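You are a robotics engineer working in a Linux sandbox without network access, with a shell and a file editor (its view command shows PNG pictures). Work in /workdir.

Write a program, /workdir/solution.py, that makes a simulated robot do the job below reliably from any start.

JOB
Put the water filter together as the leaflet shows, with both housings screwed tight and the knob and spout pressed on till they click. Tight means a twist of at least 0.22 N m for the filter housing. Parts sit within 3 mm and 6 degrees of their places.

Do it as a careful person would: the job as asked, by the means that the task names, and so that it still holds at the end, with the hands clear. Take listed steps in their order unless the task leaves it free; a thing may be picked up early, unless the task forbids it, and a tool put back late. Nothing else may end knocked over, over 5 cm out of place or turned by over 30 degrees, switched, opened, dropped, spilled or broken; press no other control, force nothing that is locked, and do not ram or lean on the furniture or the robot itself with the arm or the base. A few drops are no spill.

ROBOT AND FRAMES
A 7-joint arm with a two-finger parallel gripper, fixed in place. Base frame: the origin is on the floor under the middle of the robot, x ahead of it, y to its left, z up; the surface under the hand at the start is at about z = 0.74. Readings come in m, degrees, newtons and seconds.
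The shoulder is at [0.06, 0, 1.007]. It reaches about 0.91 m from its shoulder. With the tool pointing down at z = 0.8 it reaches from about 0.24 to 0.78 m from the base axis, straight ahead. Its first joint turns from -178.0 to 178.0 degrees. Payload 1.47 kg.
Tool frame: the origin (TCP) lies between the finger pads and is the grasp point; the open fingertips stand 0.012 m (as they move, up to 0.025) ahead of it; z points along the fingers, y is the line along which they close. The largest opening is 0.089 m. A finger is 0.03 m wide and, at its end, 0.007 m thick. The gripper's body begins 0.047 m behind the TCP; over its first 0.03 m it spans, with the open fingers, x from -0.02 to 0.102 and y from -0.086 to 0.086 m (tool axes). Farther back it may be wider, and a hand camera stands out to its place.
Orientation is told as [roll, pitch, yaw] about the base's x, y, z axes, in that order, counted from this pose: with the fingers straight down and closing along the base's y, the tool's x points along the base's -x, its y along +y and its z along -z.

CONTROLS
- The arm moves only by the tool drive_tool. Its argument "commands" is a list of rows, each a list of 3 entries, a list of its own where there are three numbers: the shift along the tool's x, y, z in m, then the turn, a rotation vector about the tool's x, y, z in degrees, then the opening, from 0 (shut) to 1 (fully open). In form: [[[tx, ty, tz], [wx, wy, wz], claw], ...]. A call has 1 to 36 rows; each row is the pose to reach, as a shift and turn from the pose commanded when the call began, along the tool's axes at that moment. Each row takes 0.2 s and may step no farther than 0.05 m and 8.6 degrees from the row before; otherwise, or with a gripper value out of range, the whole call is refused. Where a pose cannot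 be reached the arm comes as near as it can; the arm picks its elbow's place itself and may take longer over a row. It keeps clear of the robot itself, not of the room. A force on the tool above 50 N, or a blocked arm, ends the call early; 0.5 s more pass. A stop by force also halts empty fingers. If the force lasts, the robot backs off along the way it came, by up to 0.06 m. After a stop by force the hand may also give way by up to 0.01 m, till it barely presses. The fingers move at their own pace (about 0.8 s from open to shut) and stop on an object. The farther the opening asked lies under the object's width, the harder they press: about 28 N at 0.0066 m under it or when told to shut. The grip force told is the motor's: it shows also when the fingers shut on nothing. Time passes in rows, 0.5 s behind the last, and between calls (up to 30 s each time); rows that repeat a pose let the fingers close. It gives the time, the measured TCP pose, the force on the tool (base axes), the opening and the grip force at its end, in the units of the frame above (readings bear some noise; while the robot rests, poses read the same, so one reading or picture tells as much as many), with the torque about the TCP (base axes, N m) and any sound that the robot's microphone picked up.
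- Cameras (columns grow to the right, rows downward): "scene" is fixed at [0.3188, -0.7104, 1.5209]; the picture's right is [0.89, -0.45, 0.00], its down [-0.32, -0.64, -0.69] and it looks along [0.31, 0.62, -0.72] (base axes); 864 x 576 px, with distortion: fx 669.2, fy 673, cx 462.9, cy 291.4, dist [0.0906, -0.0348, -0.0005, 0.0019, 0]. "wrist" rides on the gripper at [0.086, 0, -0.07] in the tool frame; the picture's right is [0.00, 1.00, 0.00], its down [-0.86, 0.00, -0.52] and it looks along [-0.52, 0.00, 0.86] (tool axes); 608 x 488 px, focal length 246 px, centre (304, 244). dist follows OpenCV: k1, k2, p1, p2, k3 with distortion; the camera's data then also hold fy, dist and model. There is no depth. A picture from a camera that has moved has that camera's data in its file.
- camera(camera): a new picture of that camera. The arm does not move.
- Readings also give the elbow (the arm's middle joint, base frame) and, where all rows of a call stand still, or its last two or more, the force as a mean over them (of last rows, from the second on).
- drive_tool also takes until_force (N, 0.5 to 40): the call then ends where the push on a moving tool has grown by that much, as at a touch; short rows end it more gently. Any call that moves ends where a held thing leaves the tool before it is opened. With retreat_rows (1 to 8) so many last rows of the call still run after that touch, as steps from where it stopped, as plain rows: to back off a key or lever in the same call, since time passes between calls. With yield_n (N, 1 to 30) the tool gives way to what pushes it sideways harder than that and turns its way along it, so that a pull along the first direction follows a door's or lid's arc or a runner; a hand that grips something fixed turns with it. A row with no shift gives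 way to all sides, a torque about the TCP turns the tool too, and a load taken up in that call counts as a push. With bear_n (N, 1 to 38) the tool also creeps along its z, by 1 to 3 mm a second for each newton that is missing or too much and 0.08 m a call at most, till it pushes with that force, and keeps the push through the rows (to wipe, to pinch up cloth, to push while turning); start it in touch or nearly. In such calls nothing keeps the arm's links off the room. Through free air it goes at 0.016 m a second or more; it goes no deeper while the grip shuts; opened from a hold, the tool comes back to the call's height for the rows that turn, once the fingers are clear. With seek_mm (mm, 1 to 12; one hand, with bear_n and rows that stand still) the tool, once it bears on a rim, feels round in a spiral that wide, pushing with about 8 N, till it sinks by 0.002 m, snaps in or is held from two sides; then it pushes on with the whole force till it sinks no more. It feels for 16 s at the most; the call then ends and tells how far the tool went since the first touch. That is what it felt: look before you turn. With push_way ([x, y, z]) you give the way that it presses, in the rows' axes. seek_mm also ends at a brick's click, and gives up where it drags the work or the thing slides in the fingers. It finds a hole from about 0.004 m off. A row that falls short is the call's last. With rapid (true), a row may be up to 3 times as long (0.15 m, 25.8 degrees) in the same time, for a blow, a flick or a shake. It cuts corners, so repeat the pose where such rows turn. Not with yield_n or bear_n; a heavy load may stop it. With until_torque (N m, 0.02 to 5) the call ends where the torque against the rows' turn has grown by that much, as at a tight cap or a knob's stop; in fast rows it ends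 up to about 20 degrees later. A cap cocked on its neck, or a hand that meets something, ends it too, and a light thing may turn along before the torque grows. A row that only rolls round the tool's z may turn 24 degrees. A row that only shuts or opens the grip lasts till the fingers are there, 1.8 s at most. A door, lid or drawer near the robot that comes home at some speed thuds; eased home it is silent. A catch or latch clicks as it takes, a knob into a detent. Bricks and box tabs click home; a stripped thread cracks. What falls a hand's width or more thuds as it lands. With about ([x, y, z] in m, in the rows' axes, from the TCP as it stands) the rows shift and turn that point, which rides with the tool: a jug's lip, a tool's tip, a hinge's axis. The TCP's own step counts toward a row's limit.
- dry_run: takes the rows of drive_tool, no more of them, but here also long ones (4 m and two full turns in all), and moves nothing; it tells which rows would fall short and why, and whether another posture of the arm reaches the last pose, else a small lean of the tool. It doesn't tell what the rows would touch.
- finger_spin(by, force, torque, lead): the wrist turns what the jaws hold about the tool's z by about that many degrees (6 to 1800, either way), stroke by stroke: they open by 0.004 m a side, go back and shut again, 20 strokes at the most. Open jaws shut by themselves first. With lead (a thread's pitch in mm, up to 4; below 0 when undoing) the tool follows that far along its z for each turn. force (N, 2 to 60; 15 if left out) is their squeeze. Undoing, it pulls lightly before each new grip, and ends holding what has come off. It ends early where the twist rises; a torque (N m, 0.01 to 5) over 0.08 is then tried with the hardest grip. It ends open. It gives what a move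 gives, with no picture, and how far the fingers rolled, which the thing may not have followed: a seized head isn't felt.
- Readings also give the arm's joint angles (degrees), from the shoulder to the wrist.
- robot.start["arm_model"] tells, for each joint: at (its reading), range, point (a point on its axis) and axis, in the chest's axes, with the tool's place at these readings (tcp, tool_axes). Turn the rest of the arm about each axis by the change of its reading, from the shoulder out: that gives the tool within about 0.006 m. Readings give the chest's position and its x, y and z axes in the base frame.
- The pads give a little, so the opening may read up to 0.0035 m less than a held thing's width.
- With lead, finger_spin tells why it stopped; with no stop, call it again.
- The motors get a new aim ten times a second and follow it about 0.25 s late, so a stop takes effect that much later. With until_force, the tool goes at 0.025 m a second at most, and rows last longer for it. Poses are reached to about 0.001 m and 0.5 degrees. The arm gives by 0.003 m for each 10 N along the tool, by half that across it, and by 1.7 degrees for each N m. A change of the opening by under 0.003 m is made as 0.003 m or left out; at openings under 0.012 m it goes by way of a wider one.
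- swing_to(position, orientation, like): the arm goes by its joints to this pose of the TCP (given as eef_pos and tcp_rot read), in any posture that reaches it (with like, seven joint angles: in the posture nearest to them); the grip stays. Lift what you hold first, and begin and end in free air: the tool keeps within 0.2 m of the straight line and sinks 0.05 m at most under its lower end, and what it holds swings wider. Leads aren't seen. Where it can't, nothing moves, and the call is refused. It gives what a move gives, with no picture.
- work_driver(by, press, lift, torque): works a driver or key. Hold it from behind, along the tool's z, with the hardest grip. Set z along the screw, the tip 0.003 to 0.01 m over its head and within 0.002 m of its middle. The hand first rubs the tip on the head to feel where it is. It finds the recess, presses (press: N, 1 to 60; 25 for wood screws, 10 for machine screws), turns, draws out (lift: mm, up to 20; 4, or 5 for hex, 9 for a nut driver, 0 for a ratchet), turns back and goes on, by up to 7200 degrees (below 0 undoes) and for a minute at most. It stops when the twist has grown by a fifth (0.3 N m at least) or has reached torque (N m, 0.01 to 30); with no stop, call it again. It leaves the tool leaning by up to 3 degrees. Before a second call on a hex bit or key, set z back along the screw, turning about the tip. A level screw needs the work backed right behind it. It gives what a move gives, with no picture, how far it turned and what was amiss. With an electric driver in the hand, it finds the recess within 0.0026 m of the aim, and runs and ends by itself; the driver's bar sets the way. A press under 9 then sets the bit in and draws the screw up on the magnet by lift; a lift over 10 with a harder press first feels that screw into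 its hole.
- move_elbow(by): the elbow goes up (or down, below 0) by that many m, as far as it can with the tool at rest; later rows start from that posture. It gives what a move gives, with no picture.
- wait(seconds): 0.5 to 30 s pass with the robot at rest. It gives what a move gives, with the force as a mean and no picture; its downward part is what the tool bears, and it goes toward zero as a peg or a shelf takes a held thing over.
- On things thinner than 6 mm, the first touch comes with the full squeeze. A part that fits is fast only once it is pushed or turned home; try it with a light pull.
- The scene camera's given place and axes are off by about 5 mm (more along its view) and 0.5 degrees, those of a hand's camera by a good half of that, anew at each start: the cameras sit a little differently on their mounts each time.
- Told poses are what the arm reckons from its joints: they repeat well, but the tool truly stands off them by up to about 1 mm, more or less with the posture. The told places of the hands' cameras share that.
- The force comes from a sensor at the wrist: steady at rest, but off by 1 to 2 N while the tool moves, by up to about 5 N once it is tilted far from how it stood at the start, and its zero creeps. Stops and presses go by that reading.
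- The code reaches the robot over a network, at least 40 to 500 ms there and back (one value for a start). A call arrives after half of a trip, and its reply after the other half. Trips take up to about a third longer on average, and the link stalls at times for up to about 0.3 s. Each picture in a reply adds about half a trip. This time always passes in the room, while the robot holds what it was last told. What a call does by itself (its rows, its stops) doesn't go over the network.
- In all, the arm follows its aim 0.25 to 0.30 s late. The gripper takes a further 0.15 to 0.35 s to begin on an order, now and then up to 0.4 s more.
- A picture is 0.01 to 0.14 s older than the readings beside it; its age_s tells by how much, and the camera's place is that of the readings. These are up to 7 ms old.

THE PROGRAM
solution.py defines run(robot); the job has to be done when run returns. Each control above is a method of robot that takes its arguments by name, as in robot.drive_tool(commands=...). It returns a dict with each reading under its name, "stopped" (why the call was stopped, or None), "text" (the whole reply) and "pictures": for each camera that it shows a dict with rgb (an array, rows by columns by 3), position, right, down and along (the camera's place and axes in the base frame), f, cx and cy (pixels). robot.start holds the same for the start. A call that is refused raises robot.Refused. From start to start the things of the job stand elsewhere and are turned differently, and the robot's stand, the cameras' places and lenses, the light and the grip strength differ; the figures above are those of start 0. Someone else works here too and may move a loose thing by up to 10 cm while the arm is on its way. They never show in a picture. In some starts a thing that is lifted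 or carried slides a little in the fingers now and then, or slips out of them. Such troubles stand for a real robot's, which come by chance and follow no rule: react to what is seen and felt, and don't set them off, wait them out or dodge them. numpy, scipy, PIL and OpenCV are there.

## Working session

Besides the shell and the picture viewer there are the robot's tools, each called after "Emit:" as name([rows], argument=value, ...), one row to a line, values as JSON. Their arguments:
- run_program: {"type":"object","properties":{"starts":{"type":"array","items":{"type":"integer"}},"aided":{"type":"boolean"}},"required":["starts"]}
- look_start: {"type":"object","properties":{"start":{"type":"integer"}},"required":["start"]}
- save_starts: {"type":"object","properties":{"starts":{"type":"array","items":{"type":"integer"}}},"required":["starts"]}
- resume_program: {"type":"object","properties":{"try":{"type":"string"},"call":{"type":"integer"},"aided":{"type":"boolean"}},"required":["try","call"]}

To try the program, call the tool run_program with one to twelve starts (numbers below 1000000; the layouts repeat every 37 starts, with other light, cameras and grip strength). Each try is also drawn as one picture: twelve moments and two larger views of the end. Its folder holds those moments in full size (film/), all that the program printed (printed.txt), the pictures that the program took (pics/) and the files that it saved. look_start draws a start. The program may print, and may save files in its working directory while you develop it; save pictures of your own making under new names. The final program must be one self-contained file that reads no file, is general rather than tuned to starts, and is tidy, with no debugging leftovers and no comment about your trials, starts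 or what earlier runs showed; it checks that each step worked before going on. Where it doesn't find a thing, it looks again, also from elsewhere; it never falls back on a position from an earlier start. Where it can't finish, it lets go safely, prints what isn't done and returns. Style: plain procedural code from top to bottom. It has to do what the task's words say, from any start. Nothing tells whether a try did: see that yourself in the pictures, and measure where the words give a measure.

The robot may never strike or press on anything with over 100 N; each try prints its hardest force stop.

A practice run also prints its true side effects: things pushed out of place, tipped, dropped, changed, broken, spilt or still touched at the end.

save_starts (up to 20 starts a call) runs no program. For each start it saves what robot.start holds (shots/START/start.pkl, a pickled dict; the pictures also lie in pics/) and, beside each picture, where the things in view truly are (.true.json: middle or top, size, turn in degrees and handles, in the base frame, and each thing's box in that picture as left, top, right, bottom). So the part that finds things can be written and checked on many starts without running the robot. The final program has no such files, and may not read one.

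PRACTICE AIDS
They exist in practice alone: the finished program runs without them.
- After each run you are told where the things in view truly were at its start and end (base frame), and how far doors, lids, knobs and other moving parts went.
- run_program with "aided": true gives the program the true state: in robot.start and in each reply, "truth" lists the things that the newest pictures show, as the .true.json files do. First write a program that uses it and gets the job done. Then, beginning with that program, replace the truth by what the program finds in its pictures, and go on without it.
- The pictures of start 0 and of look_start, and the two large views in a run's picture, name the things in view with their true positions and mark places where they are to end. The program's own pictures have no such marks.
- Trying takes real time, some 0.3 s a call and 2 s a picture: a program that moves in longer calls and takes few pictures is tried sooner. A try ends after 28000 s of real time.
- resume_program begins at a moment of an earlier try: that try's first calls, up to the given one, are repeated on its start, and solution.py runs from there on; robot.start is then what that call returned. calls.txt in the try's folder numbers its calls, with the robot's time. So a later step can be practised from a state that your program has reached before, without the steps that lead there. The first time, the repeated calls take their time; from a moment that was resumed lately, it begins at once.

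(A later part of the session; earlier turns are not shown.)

Emit:
run_program(starts=[183,184,185,186,187,188,189,190,191,192,193,194])

```text
start 183: the program ran to its end; ended at 961 s after 489 calls; force stops 0; side effects: none; picture: runs/065_start183/film.png
truly, at the start (base frame, m): sealing ring middle [0.54, -0.395, 0.754], turned -90.0 degrees; white filter cartridge middle [0.759, 0.286, 0.787], turned 31.0 degrees; sealing ring middle [0.54, -0.485, 0.754], turned -90.0 degrees; black filter cartridge middle [0.732, -0.01, 0.787], turned 161.0 degrees; filter housing middle [0.581, 0.062, 0.768], turned -42.0 degrees; filter housing middle [0.734, 0.102, 0.768], turned -127.0 degrees; spout middle [0.716, -0.114, 0.751], turned -178.0 degrees; tap knob middle [0.441, -0.25, 0.751], turned 127.0 degrees
truly, at the end (base frame, m): sealing ring middle [0.59, -0.057, 0.77], turned -91.0 degrees; white filter cartridge middle [0.59, -0.058, 0.83], turned 27.0 degrees; sealing ring middle [0.59, -0.146, 0.77], turned -93.0 degrees; black filter cartridge middle [0.591, -0.146, 0.83], turned 155.0 degrees; filter housing middle [0.59, -0.058, 0.839], turned 92.0 degrees; filter housing middle [0.59, -0.146, 0.839], turned -111.0 degrees; spout middle [0.587, -0.216, 0.831], turned -90.0 degrees; tap knob middle [0.572, -0.26, 0.779], turned 127.0 degrees
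the filter is put together

start 184: the program ran to its end; ended at 1146 s after 510 calls; force stops 0; side effects: none; picture: runs/065_start184/film.png
truly, at the start (base frame, m): sealing ring middle [0.589, -0.195, 0.754], turned -86.0 degrees; white filter cartridge middle [0.571, 0.097, 0.787], turned 80.0 degrees; sealing ring middle [0.589, -0.289, 0.754], turned -91.0 degrees; black filter cartridge middle [0.568, 0.255, 0.787], turned -13.0 degrees; filter housing middle [0.627, 0.525, 0.768], turned 103.0 degrees; filter housing middle [0.688, 0.295, 0.768], turned 144.0 degrees; spout middle [0.738, 0.043, 0.751], turned 138.0 degrees; tap knob middle [0.541, 0.015, 0.751], turned -40.0 degrees
truly, at the end (base frame, m): sealing ring middle [0.64, 0.142, 0.77], turned -87.0 degrees; white filter cartridge middle [0.641, 0.142, 0.83], turned 85.0 degrees; sealing ring middle [0.64, 0.054, 0.77], turned -94.0 degrees; black filter cartridge middle [0.64, 0.055, 0.83], turned -14.0 degrees; filter housing middle [0.64, 0.054, 0.839], turned -87.0 degrees; filter housing middle [0.64, 0.142, 0.839], turned 122.0 degrees; spout middle [0.637, -0.016, 0.831], turned -90.0 degrees; tap knob middle [0.622, -0.06, 0.779], turned -43.0 degrees
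the filter is put together

start 185: the program ran to its end; ended at 957 s after 494 calls; force stops 0; side effects: none; picture: runs/065_start185/film.png
truly, at the start (base frame, m): sealing ring middle [0.59, -0.345, 0.754], turned -90.0 degrees; white filter cartridge middle [0.515, -0.017, 0.787], turned 167.0 degrees; sealing ring middle [0.59, -0.435, 0.754], turned -90.0 degrees; black filter cartridge middle [0.803, -0.044, 0.787], turned 32.0 degrees; filter housing middle [0.764, 0.11, 0.768], turned 89.0 degrees; filter housing middle [0.531, 0.176, 0.768], turned -22.0 degrees; spout middle [0.767, -0.079, 0.751], turned -67.0 degrees; tap knob middle [0.736, -0.207, 0.751], turned 24.0 degrees
truly, at the end (base frame, m): sealing ring middle [0.64, -0.008, 0.77], turned -99.0 degrees; white filter cartridge middle [0.641, -0.008, 0.83], turned 167.0 degrees; sealing ring middle [0.64, -0.096, 0.77], turned -86.0 degrees; black filter cartridge middle [0.641, -0.096, 0.83], turned 48.0 degrees; filter housing middle [0.64, -0.008, 0.839], turned 124.0 degrees; filter housing middle [0.64, -0.096, 0.839], turned -102.0 degrees; spout middle [0.637, -0.166, 0.831], turned -90.0 degrees; tap knob middle [0.622, -0.21, 0.779], turned 29.0 degrees
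the filter is put together

start 186: the program ran to its end; ended at 1181 s after 532 calls; force stops 0; side effects: none; picture: runs/065_start186/film.png
truly, at the start (base frame, m): sealing ring middle [0.59, -0.345, 0.754], turned -90.0 degrees; white filter cartridge middle [0.549, -0.167, 0.787], turned 101.0 degrees; sealing ring middle [0.59, -0.435, 0.754], turned -90.0 degrees; black filter cartridge middle [0.474, -0.069, 0.787], turned 168.0 degrees; filter housing middle [0.701, 0.079, 0.768], turned 50.0 degrees; filter housing middle [0.736, 0.319, 0.768], turned -104.0 degrees; spout middle [0.775, -0.029, 0.751], turned -20.0 degrees; tap knob middle [0.768, -0.496, 0.751], turned 83.0 degrees
truly, at the end (base frame, m): sealing ring middle [0.64, -0.008, 0.77], turned -85.0 degrees; white filter cartridge middle [0.64, -0.008, 0.83], turned 107.0 degrees; sealing ring middle [0.641, -0.096, 0.77], turned -95.0 degrees; black filter cartridge middle [0.64, -0.096, 0.83], turned 163.0 degrees; filter housing middle [0.64, -0.008, 0.839], turned 93.0 degrees; filter housing middle [0.64, -0.096, 0.839], turned -115.0 degrees; spout middle [0.637, -0.166, 0.831], turned -90.0 degrees; tap knob middle [0.622, -0.21, 0.779], turned 91.0 degrees
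the filter is put together

start 187: the program ran to its end; ended at 1188 s after 531 calls; force stops 0; side effects: none; picture: runs/065_start187/film.png
truly, at the start (base frame, m): sealing ring middle [0.54, -0.145, 0.754], turned -90.0 degrees; white filter cartridge middle [0.611, 0.457, 0.787], turned 7.0 degrees; sealing ring middle [0.54, -0.235, 0.754], turned -90.0 degrees; black filter cartridge middle [0.444, 0.148, 0.787], turned 8.0 degrees; filter housing middle [0.419, 0.331, 0.768], turned 84.0 degrees; filter housing middle [0.785, 0.454, 0.768], turned 69.0 degrees; spout middle [0.623, -0.139, 0.751], turned 126.0 degrees; tap knob middle [0.698, 0.062, 0.751], turned 27.0 degrees
truly, at the end (base frame, m): sealing ring middle [0.59, 0.192, 0.77], turned -85.0 degrees; white filter cartridge middle [0.59, 0.192, 0.83], turned 12.0 degrees; sealing ring middle [0.59, 0.104, 0.77], turned -90.0 degrees; black filter cartridge middle [0.59, 0.104, 0.83], turned 15.0 degrees; filter housing middle [0.59, 0.192, 0.839], turned 119.0 degrees; filter housing middle [0.59, 0.104, 0.839], turned -159.0 degrees; spout middle [0.587, 0.034, 0.831], turned -90.0 degrees; tap knob middle [0.572, -0.01, 0.779], turned 31.0 degrees
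trying again: stopped in row 9: the held thing left the tool; the commanded pose is now the measured one
the filter is put together

start 188: the program ran to its end; ended at 1223 s after 636 calls; force stops 0; side effects: none; picture: runs/065_start188/film.png
truly, at the start (base frame, m): sealing ring middle [0.54, -0.145, 0.754], turned -90.0 degrees; white filter cartridge middle [0.452, 0.28, 0.787], turned 52.0 degrees; sealing ring middle [0.54, -0.235, 0.754], turned -90.0 degrees; black filter cartridge middle [0.74, 0.474, 0.787], turned 136.0 degrees; filter housing middle [0.473, 0.118, 0.768], turned -157.0 degrees; filter housing middle [0.674, 0.311, 0.768], turned -90.0 degrees; spout middle [0.666, 0.111, 0.751], turned 108.0 degrees; tap knob middle [0.677, -0.036, 0.751], turned 14.0 degrees
truly, at the end (base frame, m): sealing ring middle [0.59, 0.192, 0.77], turned -92.0 degrees; white filter cartridge middle [0.59, 0.193, 0.83], turned 58.0 degrees; sealing ring middle [0.59, 0.104, 0.77], turned -88.0 degrees; black filter cartridge middle [0.59, 0.105, 0.83], turned 136.0 degrees; filter housing middle [0.59, 0.192, 0.839], turned -160.0 degrees; filter housing middle [0.59, 0.104, 0.839], turned -75.0 degrees; spout middle [0.587, 0.034, 0.831], turned -90.0 degrees; tap knob middle [0.572, -0.01, 0.779], turned 14.0 degrees
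the filter is put together

start 189: the program ran to its end; ended at 1010 s after 537 calls; force stops 0; side effects: none; picture: runs/065_start189/film.png
truly, at the start (base frame, m): sealing ring middle [0.541, -0.103, 0.754], turned -86.0 degrees; white filter cartridge middle [0.521, 0.537, 0.787], turned 0.0 degrees; sealing ring middle [0.539, -0.189, 0.754], turned -92.0 degrees; black filter cartridge middle [0.671, 0.38, 0.787], turned -77.0 degrees; filter housing middle [0.462, 0.329, 0.768], turned 162.0 degrees; filter housing middle [0.766, 0.121, 0.768], turned 172.0 degrees; spout middle [0.524, 0.135, 0.752], turned -129.0 degrees; tap knob middle [0.678, -0.231, 0.751], turned 18.0 degrees
truly, at the end (base frame, m): sealing ring middle [0.59, 0.242, 0.77], turned -79.0 degrees; white filter cartridge middle [0.59, 0.243, 0.83], turned -5.0 degrees; sealing ring middle [0.59, 0.154, 0.77], turned -100.0 degrees; black filter cartridge middle [0.59, 0.154, 0.83], turned -76.0 degrees; filter housing middle [0.59, 0.242, 0.839], turned 122.0 degrees; filter housing middle [0.59, 0.154, 0.839], turned -75.0 degrees; spout middle [0.587, 0.084, 0.831], turned -90.0 degrees; tap knob middle [0.572, 0.04, 0.779], turned 23.0 degrees
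the filter is put together

start 190: the program ran to its end; ended at 1131 s after 544 calls; force stops 0; side effects: none; picture: runs/065_start190/film.png
truly, at the start (base frame, m): sealing ring middle [0.539, -0.2, 0.754], turned -90.0 degrees; white filter cartridge middle [0.63, 0.441, 0.787], turned -48.0 degrees; sealing ring middle [0.54, -0.285, 0.754], turned -90.0 degrees; black filter cartridge middle [0.517, 0.089, 0.787], turned -128.0 degrees; filter housing middle [0.714, 0.0, 0.768], turned -105.0 degrees; filter housing middle [0.656, 0.329, 0.768], turned 179.0 degrees; spout middle [0.47, -0.093, 0.751], turned -93.0 degrees; tap knob middle [0.795, -0.145, 0.751], turned 158.0 degrees
truly, at the end (base frame, m): sealing ring middle [0.59, 0.142, 0.77], turned -84.0 degrees; white filter cartridge middle [0.59, 0.142, 0.83], turned -43.0 degrees; sealing ring middle [0.59, 0.054, 0.77], turned -95.0 degrees; black filter cartridge middle [0.591, 0.054, 0.83], turned -114.0 degrees; filter housing middle [0.59, 0.142, 0.839], turned 125.0 degrees; filter housing middle [0.59, 0.054, 0.839], turned -88.0 degrees; spout middle [0.587, -0.016, 0.831], turned -91.0 degrees; tap knob middle [0.572, -0.06, 0.779], turned 152.0 degrees
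the filter is put together

start 191: the program ran to its end; ended at 1084 s after 562 calls; force stops 0; side effects: none; picture: runs/065_start191/film.png
truly, at the start (base frame, m): sealing ring middle [0.59, -0.195, 0.754], turned -90.0 degrees; white filter cartridge middle [0.551, 0.449, 0.787], turned -64.0 degrees; sealing ring middle [0.59, -0.285, 0.754], turned -90.0 degrees; black filter cartridge middle [0.567, 0.073, 0.787], turned 164.0 degrees; filter housing middle [0.462, 0.078, 0.768], turned 131.0 degrees; filter housing middle [0.695, 0.303, 0.768], turned -16.0 degrees; spout middle [0.73, -0.2, 0.751], turned 80.0 degrees; tap knob middle [0.554, -0.075, 0.751], turned 34.0 degrees
truly, at the end (base frame, m): sealing ring middle [0.64, 0.142, 0.77], turned -85.0 degrees; white filter cartridge middle [0.641, 0.142, 0.83], turned -59.0 degrees; sealing ring middle [0.64, 0.054, 0.77], turned -94.0 degrees; black filter cartridge middle [0.641, 0.054, 0.83], turned 169.0 degrees; filter housing middle [0.64, 0.054, 0.839], turned 178.0 degrees; filter housing middle [0.64, 0.142, 0.839], turned 37.0 degrees; spout middle [0.637, -0.016, 0.831], turned -90.0 degrees; tap knob middle [0.622, -0.06, 0.779], turned 29.0 degrees
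trying again: the first housing is no longer where it was
the filter is put together

start 192: the program ran to its end; ended at 1026 s after 517 calls; force stops 0; side effects: none; picture: runs/065_start192/film.png
truly, at the start (base frame, m): sealing ring middle [0.587, -0.149, 0.754], turned -91.0 degrees; white filter cartridge middle [0.54, 0.068, 0.787], turned -16.0 degrees; sealing ring middle [0.59, -0.235, 0.754], turned -90.0 degrees; black filter cartridge middle [0.515, 0.292, 0.787], turned -51.0 degrees; filter housing middle [0.822, 0.25, 0.768], turned 86.0 degrees; filter housing middle [0.563, 0.452, 0.768], turned -27.0 degrees; spout middle [0.569, -0.078, 0.75], turned -133.0 degrees; tap knob middle [0.813, -0.206, 0.751], turned -111.0 degrees
truly, at the end (base frame, m): sealing ring middle [0.64, 0.193, 0.77], turned -85.0 degrees; white filter cartridge middle [0.64, 0.192, 0.83], turned -11.0 degrees; sealing ring middle [0.64, 0.104, 0.77], turned -87.0 degrees; black filter cartridge middle [0.641, 0.104, 0.83], turned -51.0 degrees; filter housing middle [0.64, 0.192, 0.839], turned 114.0 degrees; filter housing middle [0.64, 0.104, 0.839], turned -104.0 degrees; spout middle [0.637, 0.034, 0.831], turned -90.0 degrees; tap knob middle [0.622, -0.01, 0.779], turned -106.0 degrees
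the filter is put together

start 193: the program ran to its end; ended at 1061 s after 483 calls; force stops 0; side effects: none; picture: runs/065_start193/film.png
truly, at the start (base frame, m): sealing ring middle [0.541, -0.15, 0.754], turned -89.0 degrees; white filter cartridge middle [0.555, 0.324, 0.787], turned 87.0 degrees; sealing ring middle [0.541, -0.229, 0.754], turned -89.0 degrees; black filter cartridge middle [0.521, 0.225, 0.787], turned -164.0 degrees; filter housing middle [0.678, 0.481, 0.768], turned 60.0 degrees; filter housing middle [0.683, 0.226, 0.768], turned -87.0 degrees; spout middle [0.701, 0.054, 0.751], turned 66.0 degrees; tap knob middle [0.612, -0.114, 0.751], turned 172.0 degrees
truly, at the end (base frame, m): sealing ring middle [0.59, 0.192, 0.77], turned -89.0 degrees; white filter cartridge middle [0.59, 0.193, 0.83], turned 87.0 degrees; sealing ring middle [0.59, 0.104, 0.77], turned -74.0 degrees; black filter cartridge middle [0.59, 0.104, 0.83], turned -159.0 degrees; filter housing middle [0.59, 0.104, 0.839], turned -102.0 degrees; filter housing middle [0.59, 0.192, 0.839], turned 129.0 degrees; spout middle [0.587, 0.034, 0.831], turned -90.0 degrees; tap knob middle [0.572, -0.01, 0.779], turned 167.0 degrees
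the filter is put together

start 194: the program ran to its end; ended at 1218 s after 562 calls; force stops 0; side effects: none; picture: runs/065_start194/film.png
truly, at the start (base frame, m): sealing ring middle [0.539, -0.097, 0.754], turned -90.0 degrees; white filter cartridge middle [0.747, 0.107, 0.787], turned -143.0 degrees; sealing ring middle [0.54, -0.185, 0.754], turned -90.0 degrees; black filter cartridge middle [0.553, 0.344, 0.787], turned -129.0 degrees; filter housing middle [0.587, 0.56, 0.768], turned 54.0 degrees; filter housing middle [0.697, 0.386, 0.768], turned 71.0 degrees; spout middle [0.393, 0.09, 0.751], turned 64.0 degrees; tap knob middle [0.714, -0.251, 0.751], turned -172.0 degrees
truly, at the end (base frame, m): sealing ring middle [0.59, 0.243, 0.77], turned 145.0 degrees; white filter cartridge middle [0.59, 0.243, 0.83], turned -138.0 degrees; sealing ring middle [0.59, 0.154, 0.77], turned -104.0 degrees; black filter cartridge middle [0.59, 0.154, 0.83], turned -132.0 degrees; filter housing middle [0.59, 0.154, 0.839], turned -59.0 degrees; filter housing middle [0.59, 0.242, 0.839], turned 133.0 degrees; spout middle [0.587, 0.085, 0.831], turned -91.0 degrees; tap knob middle [0.572, 0.04, 0.779], turned -168.0 degrees
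trying again: stopped in row 7: the held thing left the tool; the commanded pose is now the measured one
trying again: stopped in row 11: the held thing left the tool; the commanded pose is now the measured one
the filter is put together
```

Emit:
run_program(starts=[195,196,197,198,199,200,201,202,204,206,207,208])

```text
start 195: the program ran to its end; ended at 1090 s after 543 calls; force stops 0; side effects: none; picture: runs/066_start195/film.png
truly, at the start (base frame, m): sealing ring middle [0.64, -0.195, 0.754], turned -90.0 degrees; white filter cartridge middle [0.737, 0.34, 0.787], turned -71.0 degrees; sealing ring middle [0.64, -0.285, 0.754], turned -90.0 degrees; black filter cartridge middle [0.657, 0.273, 0.787], turned -96.0 degrees; filter housing middle [0.478, 0.112, 0.768], turned 148.0 degrees; filter housing middle [0.847, 0.14, 0.768], turned 138.0 degrees; spout middle [0.756, -0.061, 0.751], turned 62.0 degrees; tap knob middle [0.625, 0.065, 0.751], turned 36.0 degrees
truly, at the end (base frame, m): sealing ring middle [0.689, 0.142, 0.77], turned -89.0 degrees; white filter cartridge middle [0.69, 0.143, 0.83], turned -71.0 degrees; sealing ring middle [0.69, 0.054, 0.77], turned -94.0 degrees; black filter cartridge middle [0.69, 0.054, 0.83], turned -101.0 degrees; filter housing middle [0.69, 0.054, 0.839], turned -117.0 degrees; filter housing middle [0.69, 0.142, 0.839], turned 115.0 degrees; spout middle [0.687, -0.016, 0.831], turned -90.0 degrees; tap knob middle [0.672, -0.06, 0.779], turned 31.0 degrees
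the filter is put together

start 196: the program ran to its end; ended at 1082 s after 522 calls; force stops 0; side effects: none; picture: runs/066_start196/film.png
truly, at the start (base frame, m): sealing ring middle [0.54, -0.295, 0.754], turned -90.0 degrees; white filter cartridge middle [0.543, 0.145, 0.787], turned 6.0 degrees; sealing ring middle [0.54, -0.385, 0.754], turned -90.0 degrees; black filter cartridge middle [0.524, 0.207, 0.787], turned -166.0 degrees; filter housing middle [0.522, 0.312, 0.768], turned 104.0 degrees; filter housing middle [0.676, 0.177, 0.768], turned 167.0 degrees; spout middle [0.469, -0.031, 0.751], turned 74.0 degrees; tap knob middle [0.568, -0.458, 0.751], turned -93.0 degrees
truly, at the end (base frame, m): sealing ring middle [0.59, 0.043, 0.77], turned -95.0 degrees; white filter cartridge middle [0.59, 0.042, 0.83], turned 7.0 degrees; sealing ring middle [0.59, -0.046, 0.77], turned -94.0 degrees; black filter cartridge middle [0.591, -0.046, 0.83], turned -156.0 degrees; filter housing middle [0.59, -0.046, 0.839], turned -106.0 degrees; filter housing middle [0.59, 0.042, 0.839], turned 103.0 degrees; spout middle [0.587, -0.116, 0.831], turned -90.0 degrees; tap knob middle [0.572, -0.16, 0.779], turned -98.0 degrees
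the filter is put together

start 197: the program ran to its end; ended at 1144 s after 609 calls; force stops 0; side effects: none; picture: runs/066_start197/film.png
truly, at the start (base frame, m): sealing ring middle [0.54, -0.195, 0.754], turned -90.0 degrees; white filter cartridge middle [0.65, 0.357, 0.787], turned 82.0 degrees; sealing ring middle [0.542, -0.27, 0.754], turned -88.0 degrees; black filter cartridge middle [0.461, 0.155, 0.787], turned 35.0 degrees; filter housing middle [0.69, 0.035, 0.768], turned -29.0 degrees; filter housing middle [0.758, 0.426, 0.768], turned 133.0 degrees; spout middle [0.403, 0.021, 0.751], turned 87.0 degrees; tap knob middle [0.445, -0.286, 0.751], turned -38.0 degrees
truly, at the end (base frame, m): sealing ring middle [0.59, 0.142, 0.77], turned -91.0 degrees; white filter cartridge middle [0.591, 0.142, 0.83], turned 81.0 degrees; sealing ring middle [0.59, 0.054, 0.77], turned -88.0 degrees; black filter cartridge middle [0.591, 0.054, 0.83], turned 45.0 degrees; filter housing middle [0.59, 0.142, 0.839], turned 117.0 degrees; filter housing middle [0.59, 0.054, 0.839], turned -138.0 degrees; spout middle [0.587, -0.016, 0.831], turned -90.0 degrees; tap knob middle [0.572, -0.06, 0.779], turned -30.0 degrees
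trying again: the fingers missed the first ring
trying again: stopped in row 7: the held thing left the tool; the commanded pose is now the measured one
the filter is put together

start 198: the program ran to its end; ended at 1070 s after 521 calls; force stops 0; side effects: none; picture: runs/066_start198/film.png
truly, at the start (base frame, m): sealing ring middle [0.538, -0.206, 0.754], turned -89.0 degrees; white filter cartridge middle [0.478, -0.045, 0.787], turned 101.0 degrees; sealing ring middle [0.543, -0.278, 0.754], turned -92.0 degrees; black filter cartridge middle [0.562, 0.27, 0.787], turned -33.0 degrees; filter housing middle [0.819, 0.325, 0.768], turned -71.0 degrees; filter housing middle [0.7, 0.121, 0.768], turned -105.0 degrees; spout middle [0.73, -0.041, 0.751], turned 72.0 degrees; tap knob middle [0.426, -0.295, 0.751], turned 18.0 degrees
truly, at the end (base frame, m): sealing ring middle [0.59, 0.143, 0.77], turned -92.0 degrees; white filter cartridge middle [0.591, 0.142, 0.83], turned 95.0 degrees; sealing ring middle [0.59, 0.054, 0.77], turned -98.0 degrees; black filter cartridge middle [0.59, 0.054, 0.83], turned -33.0 degrees; filter housing middle [0.59, 0.054, 0.839], turned -38.0 degrees; filter housing middle [0.59, 0.142, 0.839], turned 129.0 degrees; spout middle [0.587, -0.016, 0.831], turned -90.0 degrees; tap knob middle [0.572, -0.06, 0.779], turned 13.0 degrees
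the filter is put together

start 199: the program ran to its end; ended at 962 s after 487 calls; force stops 0; side effects: none; picture: runs/066_start199/film.png
truly, at the start (base frame, m): sealing ring middle [0.538, -0.245, 0.754], turned -89.0 degrees; white filter cartridge middle [0.439, -0.008, 0.787], turned -76.0 degrees; sealing ring middle [0.54, -0.335, 0.754], turned -90.0 degrees; black filter cartridge middle [0.436, 0.083, 0.787], turned 175.0 degrees; filter housing middle [0.498, 0.278, 0.768], turned 157.0 degrees; filter housing middle [0.62, 0.22, 0.768], turned -84.0 degrees; spout middle [0.689, -0.124, 0.751], turned -81.0 degrees; tap knob middle [0.373, -0.104, 0.751], turned 105.0 degrees
truly, at the end (base frame, m): sealing ring middle [0.59, 0.092, 0.77], turned -83.0 degrees; white filter cartridge middle [0.59, 0.093, 0.83], turned -76.0 degrees; sealing ring middle [0.591, 0.005, 0.77], turned -99.0 degrees; black filter cartridge middle [0.59, 0.005, 0.83], turned -180.0 degrees; filter housing middle [0.59, 0.004, 0.839], turned -106.0 degrees; filter housing middle [0.59, 0.092, 0.839], turned 105.0 degrees; spout middle [0.587, -0.066, 0.831], turned -90.0 degrees; tap knob middle [0.572, -0.11, 0.779], turned 91.0 degrees
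the filter is put together

start 200: the program ran to its end; ended at 1630 s after 954 calls; force stops 0; side effects: none; picture: runs/066_start200/film.png
truly, at the start (base frame, m): sealing ring middle [0.59, -0.145, 0.754], turned -90.0 degrees; white filter cartridge middle [0.567, 0.293, 0.787], turned 157.0 degrees; sealing ring middle [0.59, -0.235, 0.754], turned -90.0 degrees; black filter cartridge middle [0.451, 0.265, 0.787], turned 61.0 degrees; filter housing middle [0.74, 0.035, 0.768], turned 160.0 degrees; filter housing middle [0.744, 0.195, 0.768], turned 69.0 degrees; spout middle [0.807, -0.085, 0.751], turned -39.0 degrees; tap knob middle [0.468, -0.096, 0.751], turned 96.0 degrees
truly, at the end (base frame, m): sealing ring middle [0.64, 0.192, 0.77], turned -76.0 degrees; white filter cartridge middle [0.64, 0.193, 0.83], turned 157.0 degrees; sealing ring middle [0.64, 0.104, 0.77], turned -74.0 degrees; black filter cartridge middle [0.641, 0.104, 0.83], turned 61.0 degrees; filter housing middle [0.64, 0.104, 0.839], turned -113.0 degrees; filter housing middle [0.64, 0.192, 0.839], turned 118.0 degrees; spout middle [0.637, 0.034, 0.831], turned -90.0 degrees; tap knob middle [0.622, -0.01, 0.779], turned 91.0 degrees
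trying again: stopped in row 10: the held thing left the tool; the commanded pose is now the measured one
trying again: stopped in row 5: the held thing left the tool; the commanded pose is now the measured one
the spout does not go in, and is taken anew
the filter is put together

start 201: the program ran to its end; ended at 1126 s after 481 calls; force stops 0; side effects: none; picture: runs/066_start201/film.png
truly, at the start (base frame, m): sealing ring middle [0.54, -0.145, 0.754], turned -90.0 degrees; white filter cartridge middle [0.558, 0.475, 0.787], turned -90.0 degrees; sealing ring middle [0.541, -0.232, 0.754], turned -86.0 degrees; black filter cartridge middle [0.531, 0.558, 0.787], turned -85.0 degrees; filter housing middle [0.508, 0.191, 0.768], turned -142.0 degrees; filter housing middle [0.426, 0.401, 0.768], turned -25.0 degrees; spout middle [0.766, 0.114, 0.751], turned -37.0 degrees; tap knob middle [0.733, -0.05, 0.751], turned -98.0 degrees
truly, at the end (base frame, m): sealing ring middle [0.59, 0.192, 0.77], turned -88.0 degrees; white filter cartridge middle [0.59, 0.193, 0.83], turned -84.0 degrees; sealing ring middle [0.59, 0.104, 0.77], turned -83.0 degrees; black filter cartridge middle [0.59, 0.104, 0.83], turned -90.0 degrees; filter housing middle [0.59, 0.192, 0.839], turned 154.0 degrees; filter housing middle [0.59, 0.104, 0.839], turned -103.0 degrees; spout middle [0.587, 0.034, 0.831], turned -90.0 degrees; tap knob middle [0.572, -0.01, 0.779], turned -98.0 degrees
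the filter is put together

start 202: the program ran to its end; ended at 1000 s after 514 calls; force stops 0; side effects: none; picture: runs/066_start202/film.png
truly, at the start (base frame, m): sealing ring middle [0.54, -0.245, 0.754], turned -90.0 degrees; white filter cartridge middle [0.435, -0.045, 0.787], turned 84.0 degrees; sealing ring middle [0.539, -0.33, 0.754], turned -87.0 degrees; black filter cartridge middle [0.76, 0.345, 0.787], turned 176.0 degrees; filter housing middle [0.497, 0.344, 0.768], turned -44.0 degrees; filter housing middle [0.5, 0.185, 0.768], turned 74.0 degrees; spout middle [0.643, -0.291, 0.75], turned -168.0 degrees; tap knob middle [0.516, 0.011, 0.751], turned -121.0 degrees
truly, at the end (base frame, m): sealing ring middle [0.59, 0.092, 0.77], turned -92.0 degrees; white filter cartridge middle [0.591, 0.092, 0.83], turned 120.0 degrees; sealing ring middle [0.59, 0.004, 0.77], turned -92.0 degrees; black filter cartridge middle [0.591, 0.004, 0.83], turned 176.0 degrees; filter housing middle [0.59, 0.004, 0.839], turned -105.0 degrees; filter housing middle [0.59, 0.092, 0.839], turned 118.0 degrees; spout middle [0.587, -0.066, 0.831], turned -90.0 degrees; tap knob middle [0.572, -0.11, 0.779], turned -115.0 degrees
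the filter is put together

start 204: the program ran to its end; ended at 1037 s after 486 calls; force stops 0; side effects: none; picture: runs/066_start204/film.png
truly, at the start (base frame, m): sealing ring middle [0.54, -0.195, 0.754], turned -90.0 degrees; white filter cartridge middle [0.439, 0.057, 0.787], turned -62.0 degrees; sealing ring middle [0.539, -0.288, 0.754], turned -90.0 degrees; black filter cartridge middle [0.47, 0.218, 0.787], turned -96.0 degrees; filter housing middle [0.69, 0.022, 0.768], turned 34.0 degrees; filter housing middle [0.642, 0.282, 0.768], turned 59.0 degrees; spout middle [0.782, -0.166, 0.751], turned -99.0 degrees; tap knob middle [0.515, -0.079, 0.751], turned 143.0 degrees
truly, at the end (base frame, m): sealing ring middle [0.59, 0.142, 0.77], turned -91.0 degrees; white filter cartridge middle [0.59, 0.142, 0.83], turned -58.0 degrees; sealing ring middle [0.59, 0.054, 0.77], turned -87.0 degrees; black filter cartridge middle [0.591, 0.054, 0.83], turned -96.0 degrees; filter housing middle [0.59, 0.142, 0.839], turned 119.0 degrees; filter housing middle [0.59, 0.054, 0.839], turned -102.0 degrees; spout middle [0.587, -0.016, 0.831], turned -90.0 degrees; tap knob middle [0.572, -0.06, 0.779], turned 144.0 degrees
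the filter is put together

start 206: the program ran to its end; ended at 1121 s after 629 calls; force stops 0; side effects: none; picture: runs/066_start206/film.png
truly, at the start (base frame, m): sealing ring middle [0.539, -0.387, 0.754], turned -88.0 degrees; white filter cartridge middle [0.521, -0.172, 0.787], turned 178.0 degrees; sealing ring middle [0.496, -0.495, 0.755], turned -69.0 degrees; black filter cartridge middle [0.705, -0.058, 0.787], turned 94.0 degrees; filter housing middle [0.716, 0.112, 0.768], turned -142.0 degrees; filter housing middle [0.588, 0.232, 0.768], turned 103.0 degrees; spout middle [0.457, -0.533, 0.751], turned 103.0 degrees; tap knob middle [0.448, -0.36, 0.751], turned 9.0 degrees
truly, at the end (base frame, m): sealing ring middle [0.59, -0.057, 0.77], turned -89.0 degrees; white filter cartridge middle [0.591, -0.058, 0.83], turned -178.0 degrees; sealing ring middle [0.59, -0.145, 0.77], turned -73.0 degrees; black filter cartridge middle [0.589, -0.146, 0.83], turned 79.0 degrees; filter housing middle [0.59, -0.058, 0.839], turned 99.0 degrees; filter housing middle [0.59, -0.146, 0.839], turned -166.0 degrees; spout middle [0.587, -0.216, 0.831], turned -90.0 degrees; tap knob middle [0.572, -0.26, 0.779], turned 4.0 degrees
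trying again: no way to the second ring
the filter is put together

start 207: the program ran to its end; ended at 1222 s after 593 calls; force stops 0; side effects: none; picture: runs/066_start207/film.png
truly, at the start (base frame, m): sealing ring middle [0.536, -0.002, 0.754], turned -89.0 degrees; white filter cartridge middle [0.673, 0.354, 0.787], turned 35.0 degrees; sealing ring middle [0.539, -0.085, 0.754], turned -92.0 degrees; black filter cartridge middle [0.547, 0.637, 0.787], turned -140.0 degrees; filter housing middle [0.496, 0.297, 0.768], turned 90.0 degrees; filter housing middle [0.703, 0.568, 0.768], turned -131.0 degrees; spout middle [0.685, -0.001, 0.751], turned 113.0 degrees; tap knob middle [0.723, -0.141, 0.751], turned 135.0 degrees
truly, at the end (base frame, m): sealing ring middle [0.59, 0.342, 0.77], turned -85.0 degrees; white filter cartridge middle [0.59, 0.342, 0.83], turned 39.0 degrees; sealing ring middle [0.59, 0.254, 0.77], turned -95.0 degrees; black filter cartridge middle [0.59, 0.254, 0.83], turned 68.0 degrees; filter housing middle [0.59, 0.342, 0.839], turned 128.0 degrees; filter housing middle [0.59, 0.254, 0.839], turned -85.0 degrees; spout middle [0.587, 0.184, 0.831], turned -90.0 degrees; tap knob middle [0.572, 0.14, 0.779], turned 130.0 degrees
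trying again: stopped in row 8: the held thing left the tool; the commanded pose is now the measured one
the filter is put together

start 208: the program ran to its end; ended at 951 s after 536 calls; force stops 0; side effects: none; picture: runs/066_start208/film.png
truly, at the start (base frame, m): sealing ring middle [0.59, 0.315, 0.754], turned -45.0 degrees; white filter cartridge middle [0.367, 0.478, 0.787], turned 82.0 degrees; sealing ring middle [0.654, 0.251, 0.754], turned -45.0 degrees; black filter cartridge middle [0.438, 0.744, 0.787], turned 137.0 degrees; filter housing middle [0.274, 0.644, 0.768], turned 116.0 degrees; filter housing middle [0.558, 0.636, 0.768], turned 105.0 degrees; spout middle [0.399, 0.323, 0.751], turned -151.0 degrees; tap knob middle [0.583, 0.485, 0.751], turned 114.0 degrees
truly, at the end (base frame, m): sealing ring middle [0.513, 0.616, 0.742], turned 151.0 degrees; white filter cartridge middle [0.367, 0.478, 0.787], turned 82.0 degrees; sealing ring middle [0.654, 0.251, 0.754], turned -45.0 degrees; black filter cartridge middle [0.438, 0.744, 0.787], turned 137.0 degrees; filter housing middle [0.274, 0.644, 0.768], turned 116.0 degrees; filter housing middle [0.578, 0.642, 0.768], turned 15.0 degrees; spout middle [0.399, 0.323, 0.751], turned -151.0 degrees; tap knob middle [0.583, 0.485, 0.751], turned 114.0 degrees
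trying again: stopped in row 8: the held thing left the tool; the commanded pose is now the measured one
trying again: it found no way there; nothing moved
not done: outer ring, inner ring, white cartridge, black cartridge, outer housing, inner housing, knob, spout
```

View /workdir/runs/066_start208/film.png

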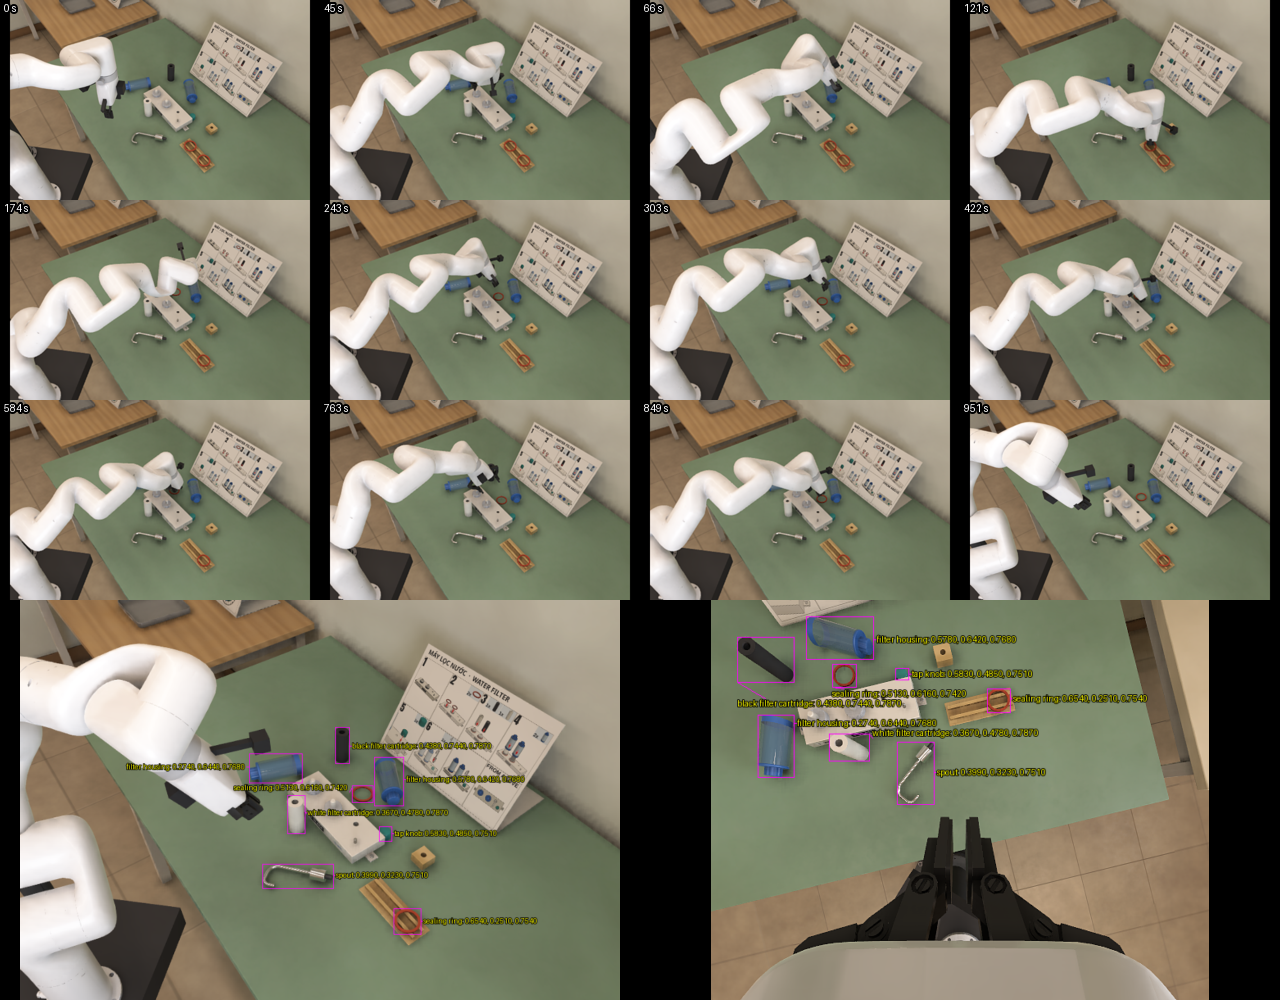

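```bash
cd /workdir; cat dev/src/f_survey.py
```

```text
# ---------------------------------------------------------------- keeping track of the things

TWINS = ("ring", "housing")
SWEEPS = [((-48, -16, 16, 48), 0.565), ((-64, -32, 0, 32, 64), 0.64), ((-57, -22, 22, 57), 0.535)]


def overlap(name, pose, depth=0.004, but=()):
    """The share of a thing that would, at this pose, be that deep inside other things."""
    solids = [solid for solid in obstacles(name, *but, *STATE["lost"]) if solid["colour"] not in (None, "metal")]
    return (distance(solids, carry(pose, BALLS[KIND[name]][:, :3])) < -depth).mean()


def rate_sighting(name, pose, met, score):
    """The merit of a pose that was measured for a thing, or zero where the pictures don't bear it out.

    Of two alike, the one at the noted place is meant; a spout that was put into its socket is likely still there.
    """
    kind, merit, noted = KIND[name], met + 0.5 * score, THINGS.get(name, np.eye(4))
    if kind != "spout":
        sure = met > 0.35 and met + score > 0.45 or met > 0.2 and score > 0.3
        stays = kind in TWINS and gap_between(pose, noted, MIDDLE[kind])[0] < 40
        return (merit + 0.4 * stays) * (sure and overlap(name, pose) < 0.15)
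    merit -= min(2 * overlap(name, pose, 0, ["base"]), 0.2)
    if in_socket(pose) and in_socket(noted):
        return (merit + 0.25 + 0.1 * (gap_between(pose, noted)[1] < 20)) * (met > 0.24)
    sure = met > 0.35 and (met + score > 0.45 or in_socket(pose) or gap_between(pose, noted)[0] < 8)
    return merit * (sure and overlap(name, pose, 0.001) < 0.1)


def locate(name, views, around=(0.45, 0.0), radius=1.1, hints=()):
    """Searches the pictures for a thing and notes its pose; tells whether it was found.

    A thing that is not found counts as lost, but its last pose is still avoided.
    """
    found = [(pose, score) for pose, score in search(name, views, around, radius) if overlap(name, pose) < 0.15]
    if name not in STATE["lost"]:
        found = [(pose, score) for pose, score in found[:3] if score > found[0][1] - 0.25]
    votes = [evidence(name, view) for view in views]
    best, sighted = 0.0, None
    for guess in [*hints, *(pose for pose, score in found if score > 0.15)]:
        pose, met = measure(name, views, guess)
        merit = rate_sighting(name, pose, met, agreement(name, views, votes, pose)[0])
        if merit > best:
            best, sighted = merit, pose
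    if sighted is None:
        STATE["lost"].add(name)
        return False
    THINGS[name] = sighted
    STATE["lost"].discard(name)
    return True


def keep_track(views, *but):
    """Corrects the poses of the loose things that the pictures show, and notices those that are gone."""
    for name in [name for name in THINGS if name not in {"base", *but} | STATE["fitted"] | STATE["lost"]]:
        showing = [view for view in views if share_shown(name, view["tool"][None], view["opening"])[0] > 0.7]
        if showing:
            score, shown = agreement(name, showing, [evidence(name, view, 1) for view in showing], THINGS[name])
            pose, met = measure(name, showing, THINGS[name])
            if shown > 0.4 and score + met < 0.25:
                locate(name, views, middle_of(name), 0.15)
            elif len(showing) > 1 and met > 0.55:
                THINGS[name] = pose


def missing():
    held = STATE["held"][:1] if STATE["held"] else ()
    return [name for name in KIND if name in STATE["lost"] or name not in THINGS and name not in held]


def find_missing(robot, wanted):
    """Looks over the whole table for all that has gone missing, and from elsewhere too for the wanted thing."""
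    for azimuths, outward in SWEEPS:
        if wanted in missing() or set(missing()) - STATE["sought"]:
            views = overview(robot, np.add(azimuths, RANDOM.uniform(-6, 6)), outward)
            keep_track(views)
            for name in missing():
                locate(name, views)
        STATE["sought"] = set(missing())
    if wanted not in THINGS:
        raise Setback(f"the {wanted} is nowhere to be seen")


def settle_knob(views):
    """Notes the knob with its foot at the end that has the hole; tells whether the pictures show which that is."""
    ways, vote = [THINGS["knob"], THINGS["knob"] @ end_over_end("knob")], 0.0
    spokes = rotation(Z, np.arange(12) * np.pi / 6) @ [1, 0, 0]
    for view in views:
        for sign, pose in zip((1, -1), ways):
            facing = unit(pose[:3, 3] - (view["tool"] @ STATE["camera"])[:3, 3]) @ pose[:3, 2]
            middle, rim = (sample(view["image"][..., 1], project(view, carry(pose, spokes * np.array(radii)[:, None])))
                           for radii in ([0.001, 0.003] * 6, [0.009] * 12))
            if facing > 0.25:
                vote += sign * facing * np.sign(0.6 * np.percentile(rim, 25) - middle.min())
    THINGS["knob"] = ways[int(vote < 0)]
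    return abs(vote) > 0.3


def inspect(robot, name, hints=()):
    """Measures a thing from close by, and searches for it where it is not at its noted place."""
    jaws(robot, FULL_OPENING)
    for attempt in range(4):
        if attempt != 1 or name not in THINGS:
            find_missing(robot, name)
        expected = middle_of(name)
        away = (0.13 + 0.8 * SIZE[KIND[name]]) * (1.5 if name in STATE["lost"] else 1)
        views = close_views(robot, name, expected, away, 2 + (attempt > 0), slant=36 if attempt else 22)
        found = views and locate(name, views, expected, 0.15 if attempt < 3 else 0.3, [THINGS[name], *hints])
        keep_track(views, name)
        if found and norm(middle_of(name) - expected) < 0.04 and (name != "knob" or settle_knob(views)):
            return
    raise Setback(f"the {name} could not be measured")


def calibrate(robot):
    """Measures the base from many sides, which also gives how the camera sits and how high the table is."""
    views, results = [], []
    for along_base, away in ((0.04, 0.17), (-0.07, 0.15)):
        views += close_views(robot, "base", carry(THINGS["base"], (0, along_base, 0.03)), away, 4, varied=True)
    if len(views) < 4:
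        raise Setback("no way to look at the base")
    for flip in (0, 180):
        STATE["camera"] = CAMERA_MOUNT
        pose, met = fit("base", views, THINGS["base"] @ turn(Z, flip), (15, 15, 5, 0.05, 0.05, 5), calibrate=True,
                        windows=(24, 16, 10, 6, 4, 3, 2, 2, 2))
        results.append((met, pose, STATE["camera"]))
    met, THINGS["base"], STATE["camera"] = max(results, key=lambda result: result[0])
    if met < 0.5:
        STATE["camera"] = CAMERA_MOUNT
        raise Setback("the base could not be measured")
    STATE["table"] = THINGS["base"][2, 3]
    return views


def survey(robot, azimuths, outward):
    """Finds the table, the base and everything around it."""
    THINGS.clear()
    STATE["lost"] = set()
    views = overview(robot, azimuths, outward)
    STATE["top"] = find_table(views)
    for name in KIND:
        for pose, score in search(name, views)[:1]:
            if score > 0.1:
                THINGS[name] = pose
    if "base" not in THINGS:
        raise Setback("the base is nowhere to be seen")
    close = calibrate(robot)
    for name in KIND:
        if name != "base" and not locate(name, views):
            locate(name, views + close)
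    keep_track(views + close)
```

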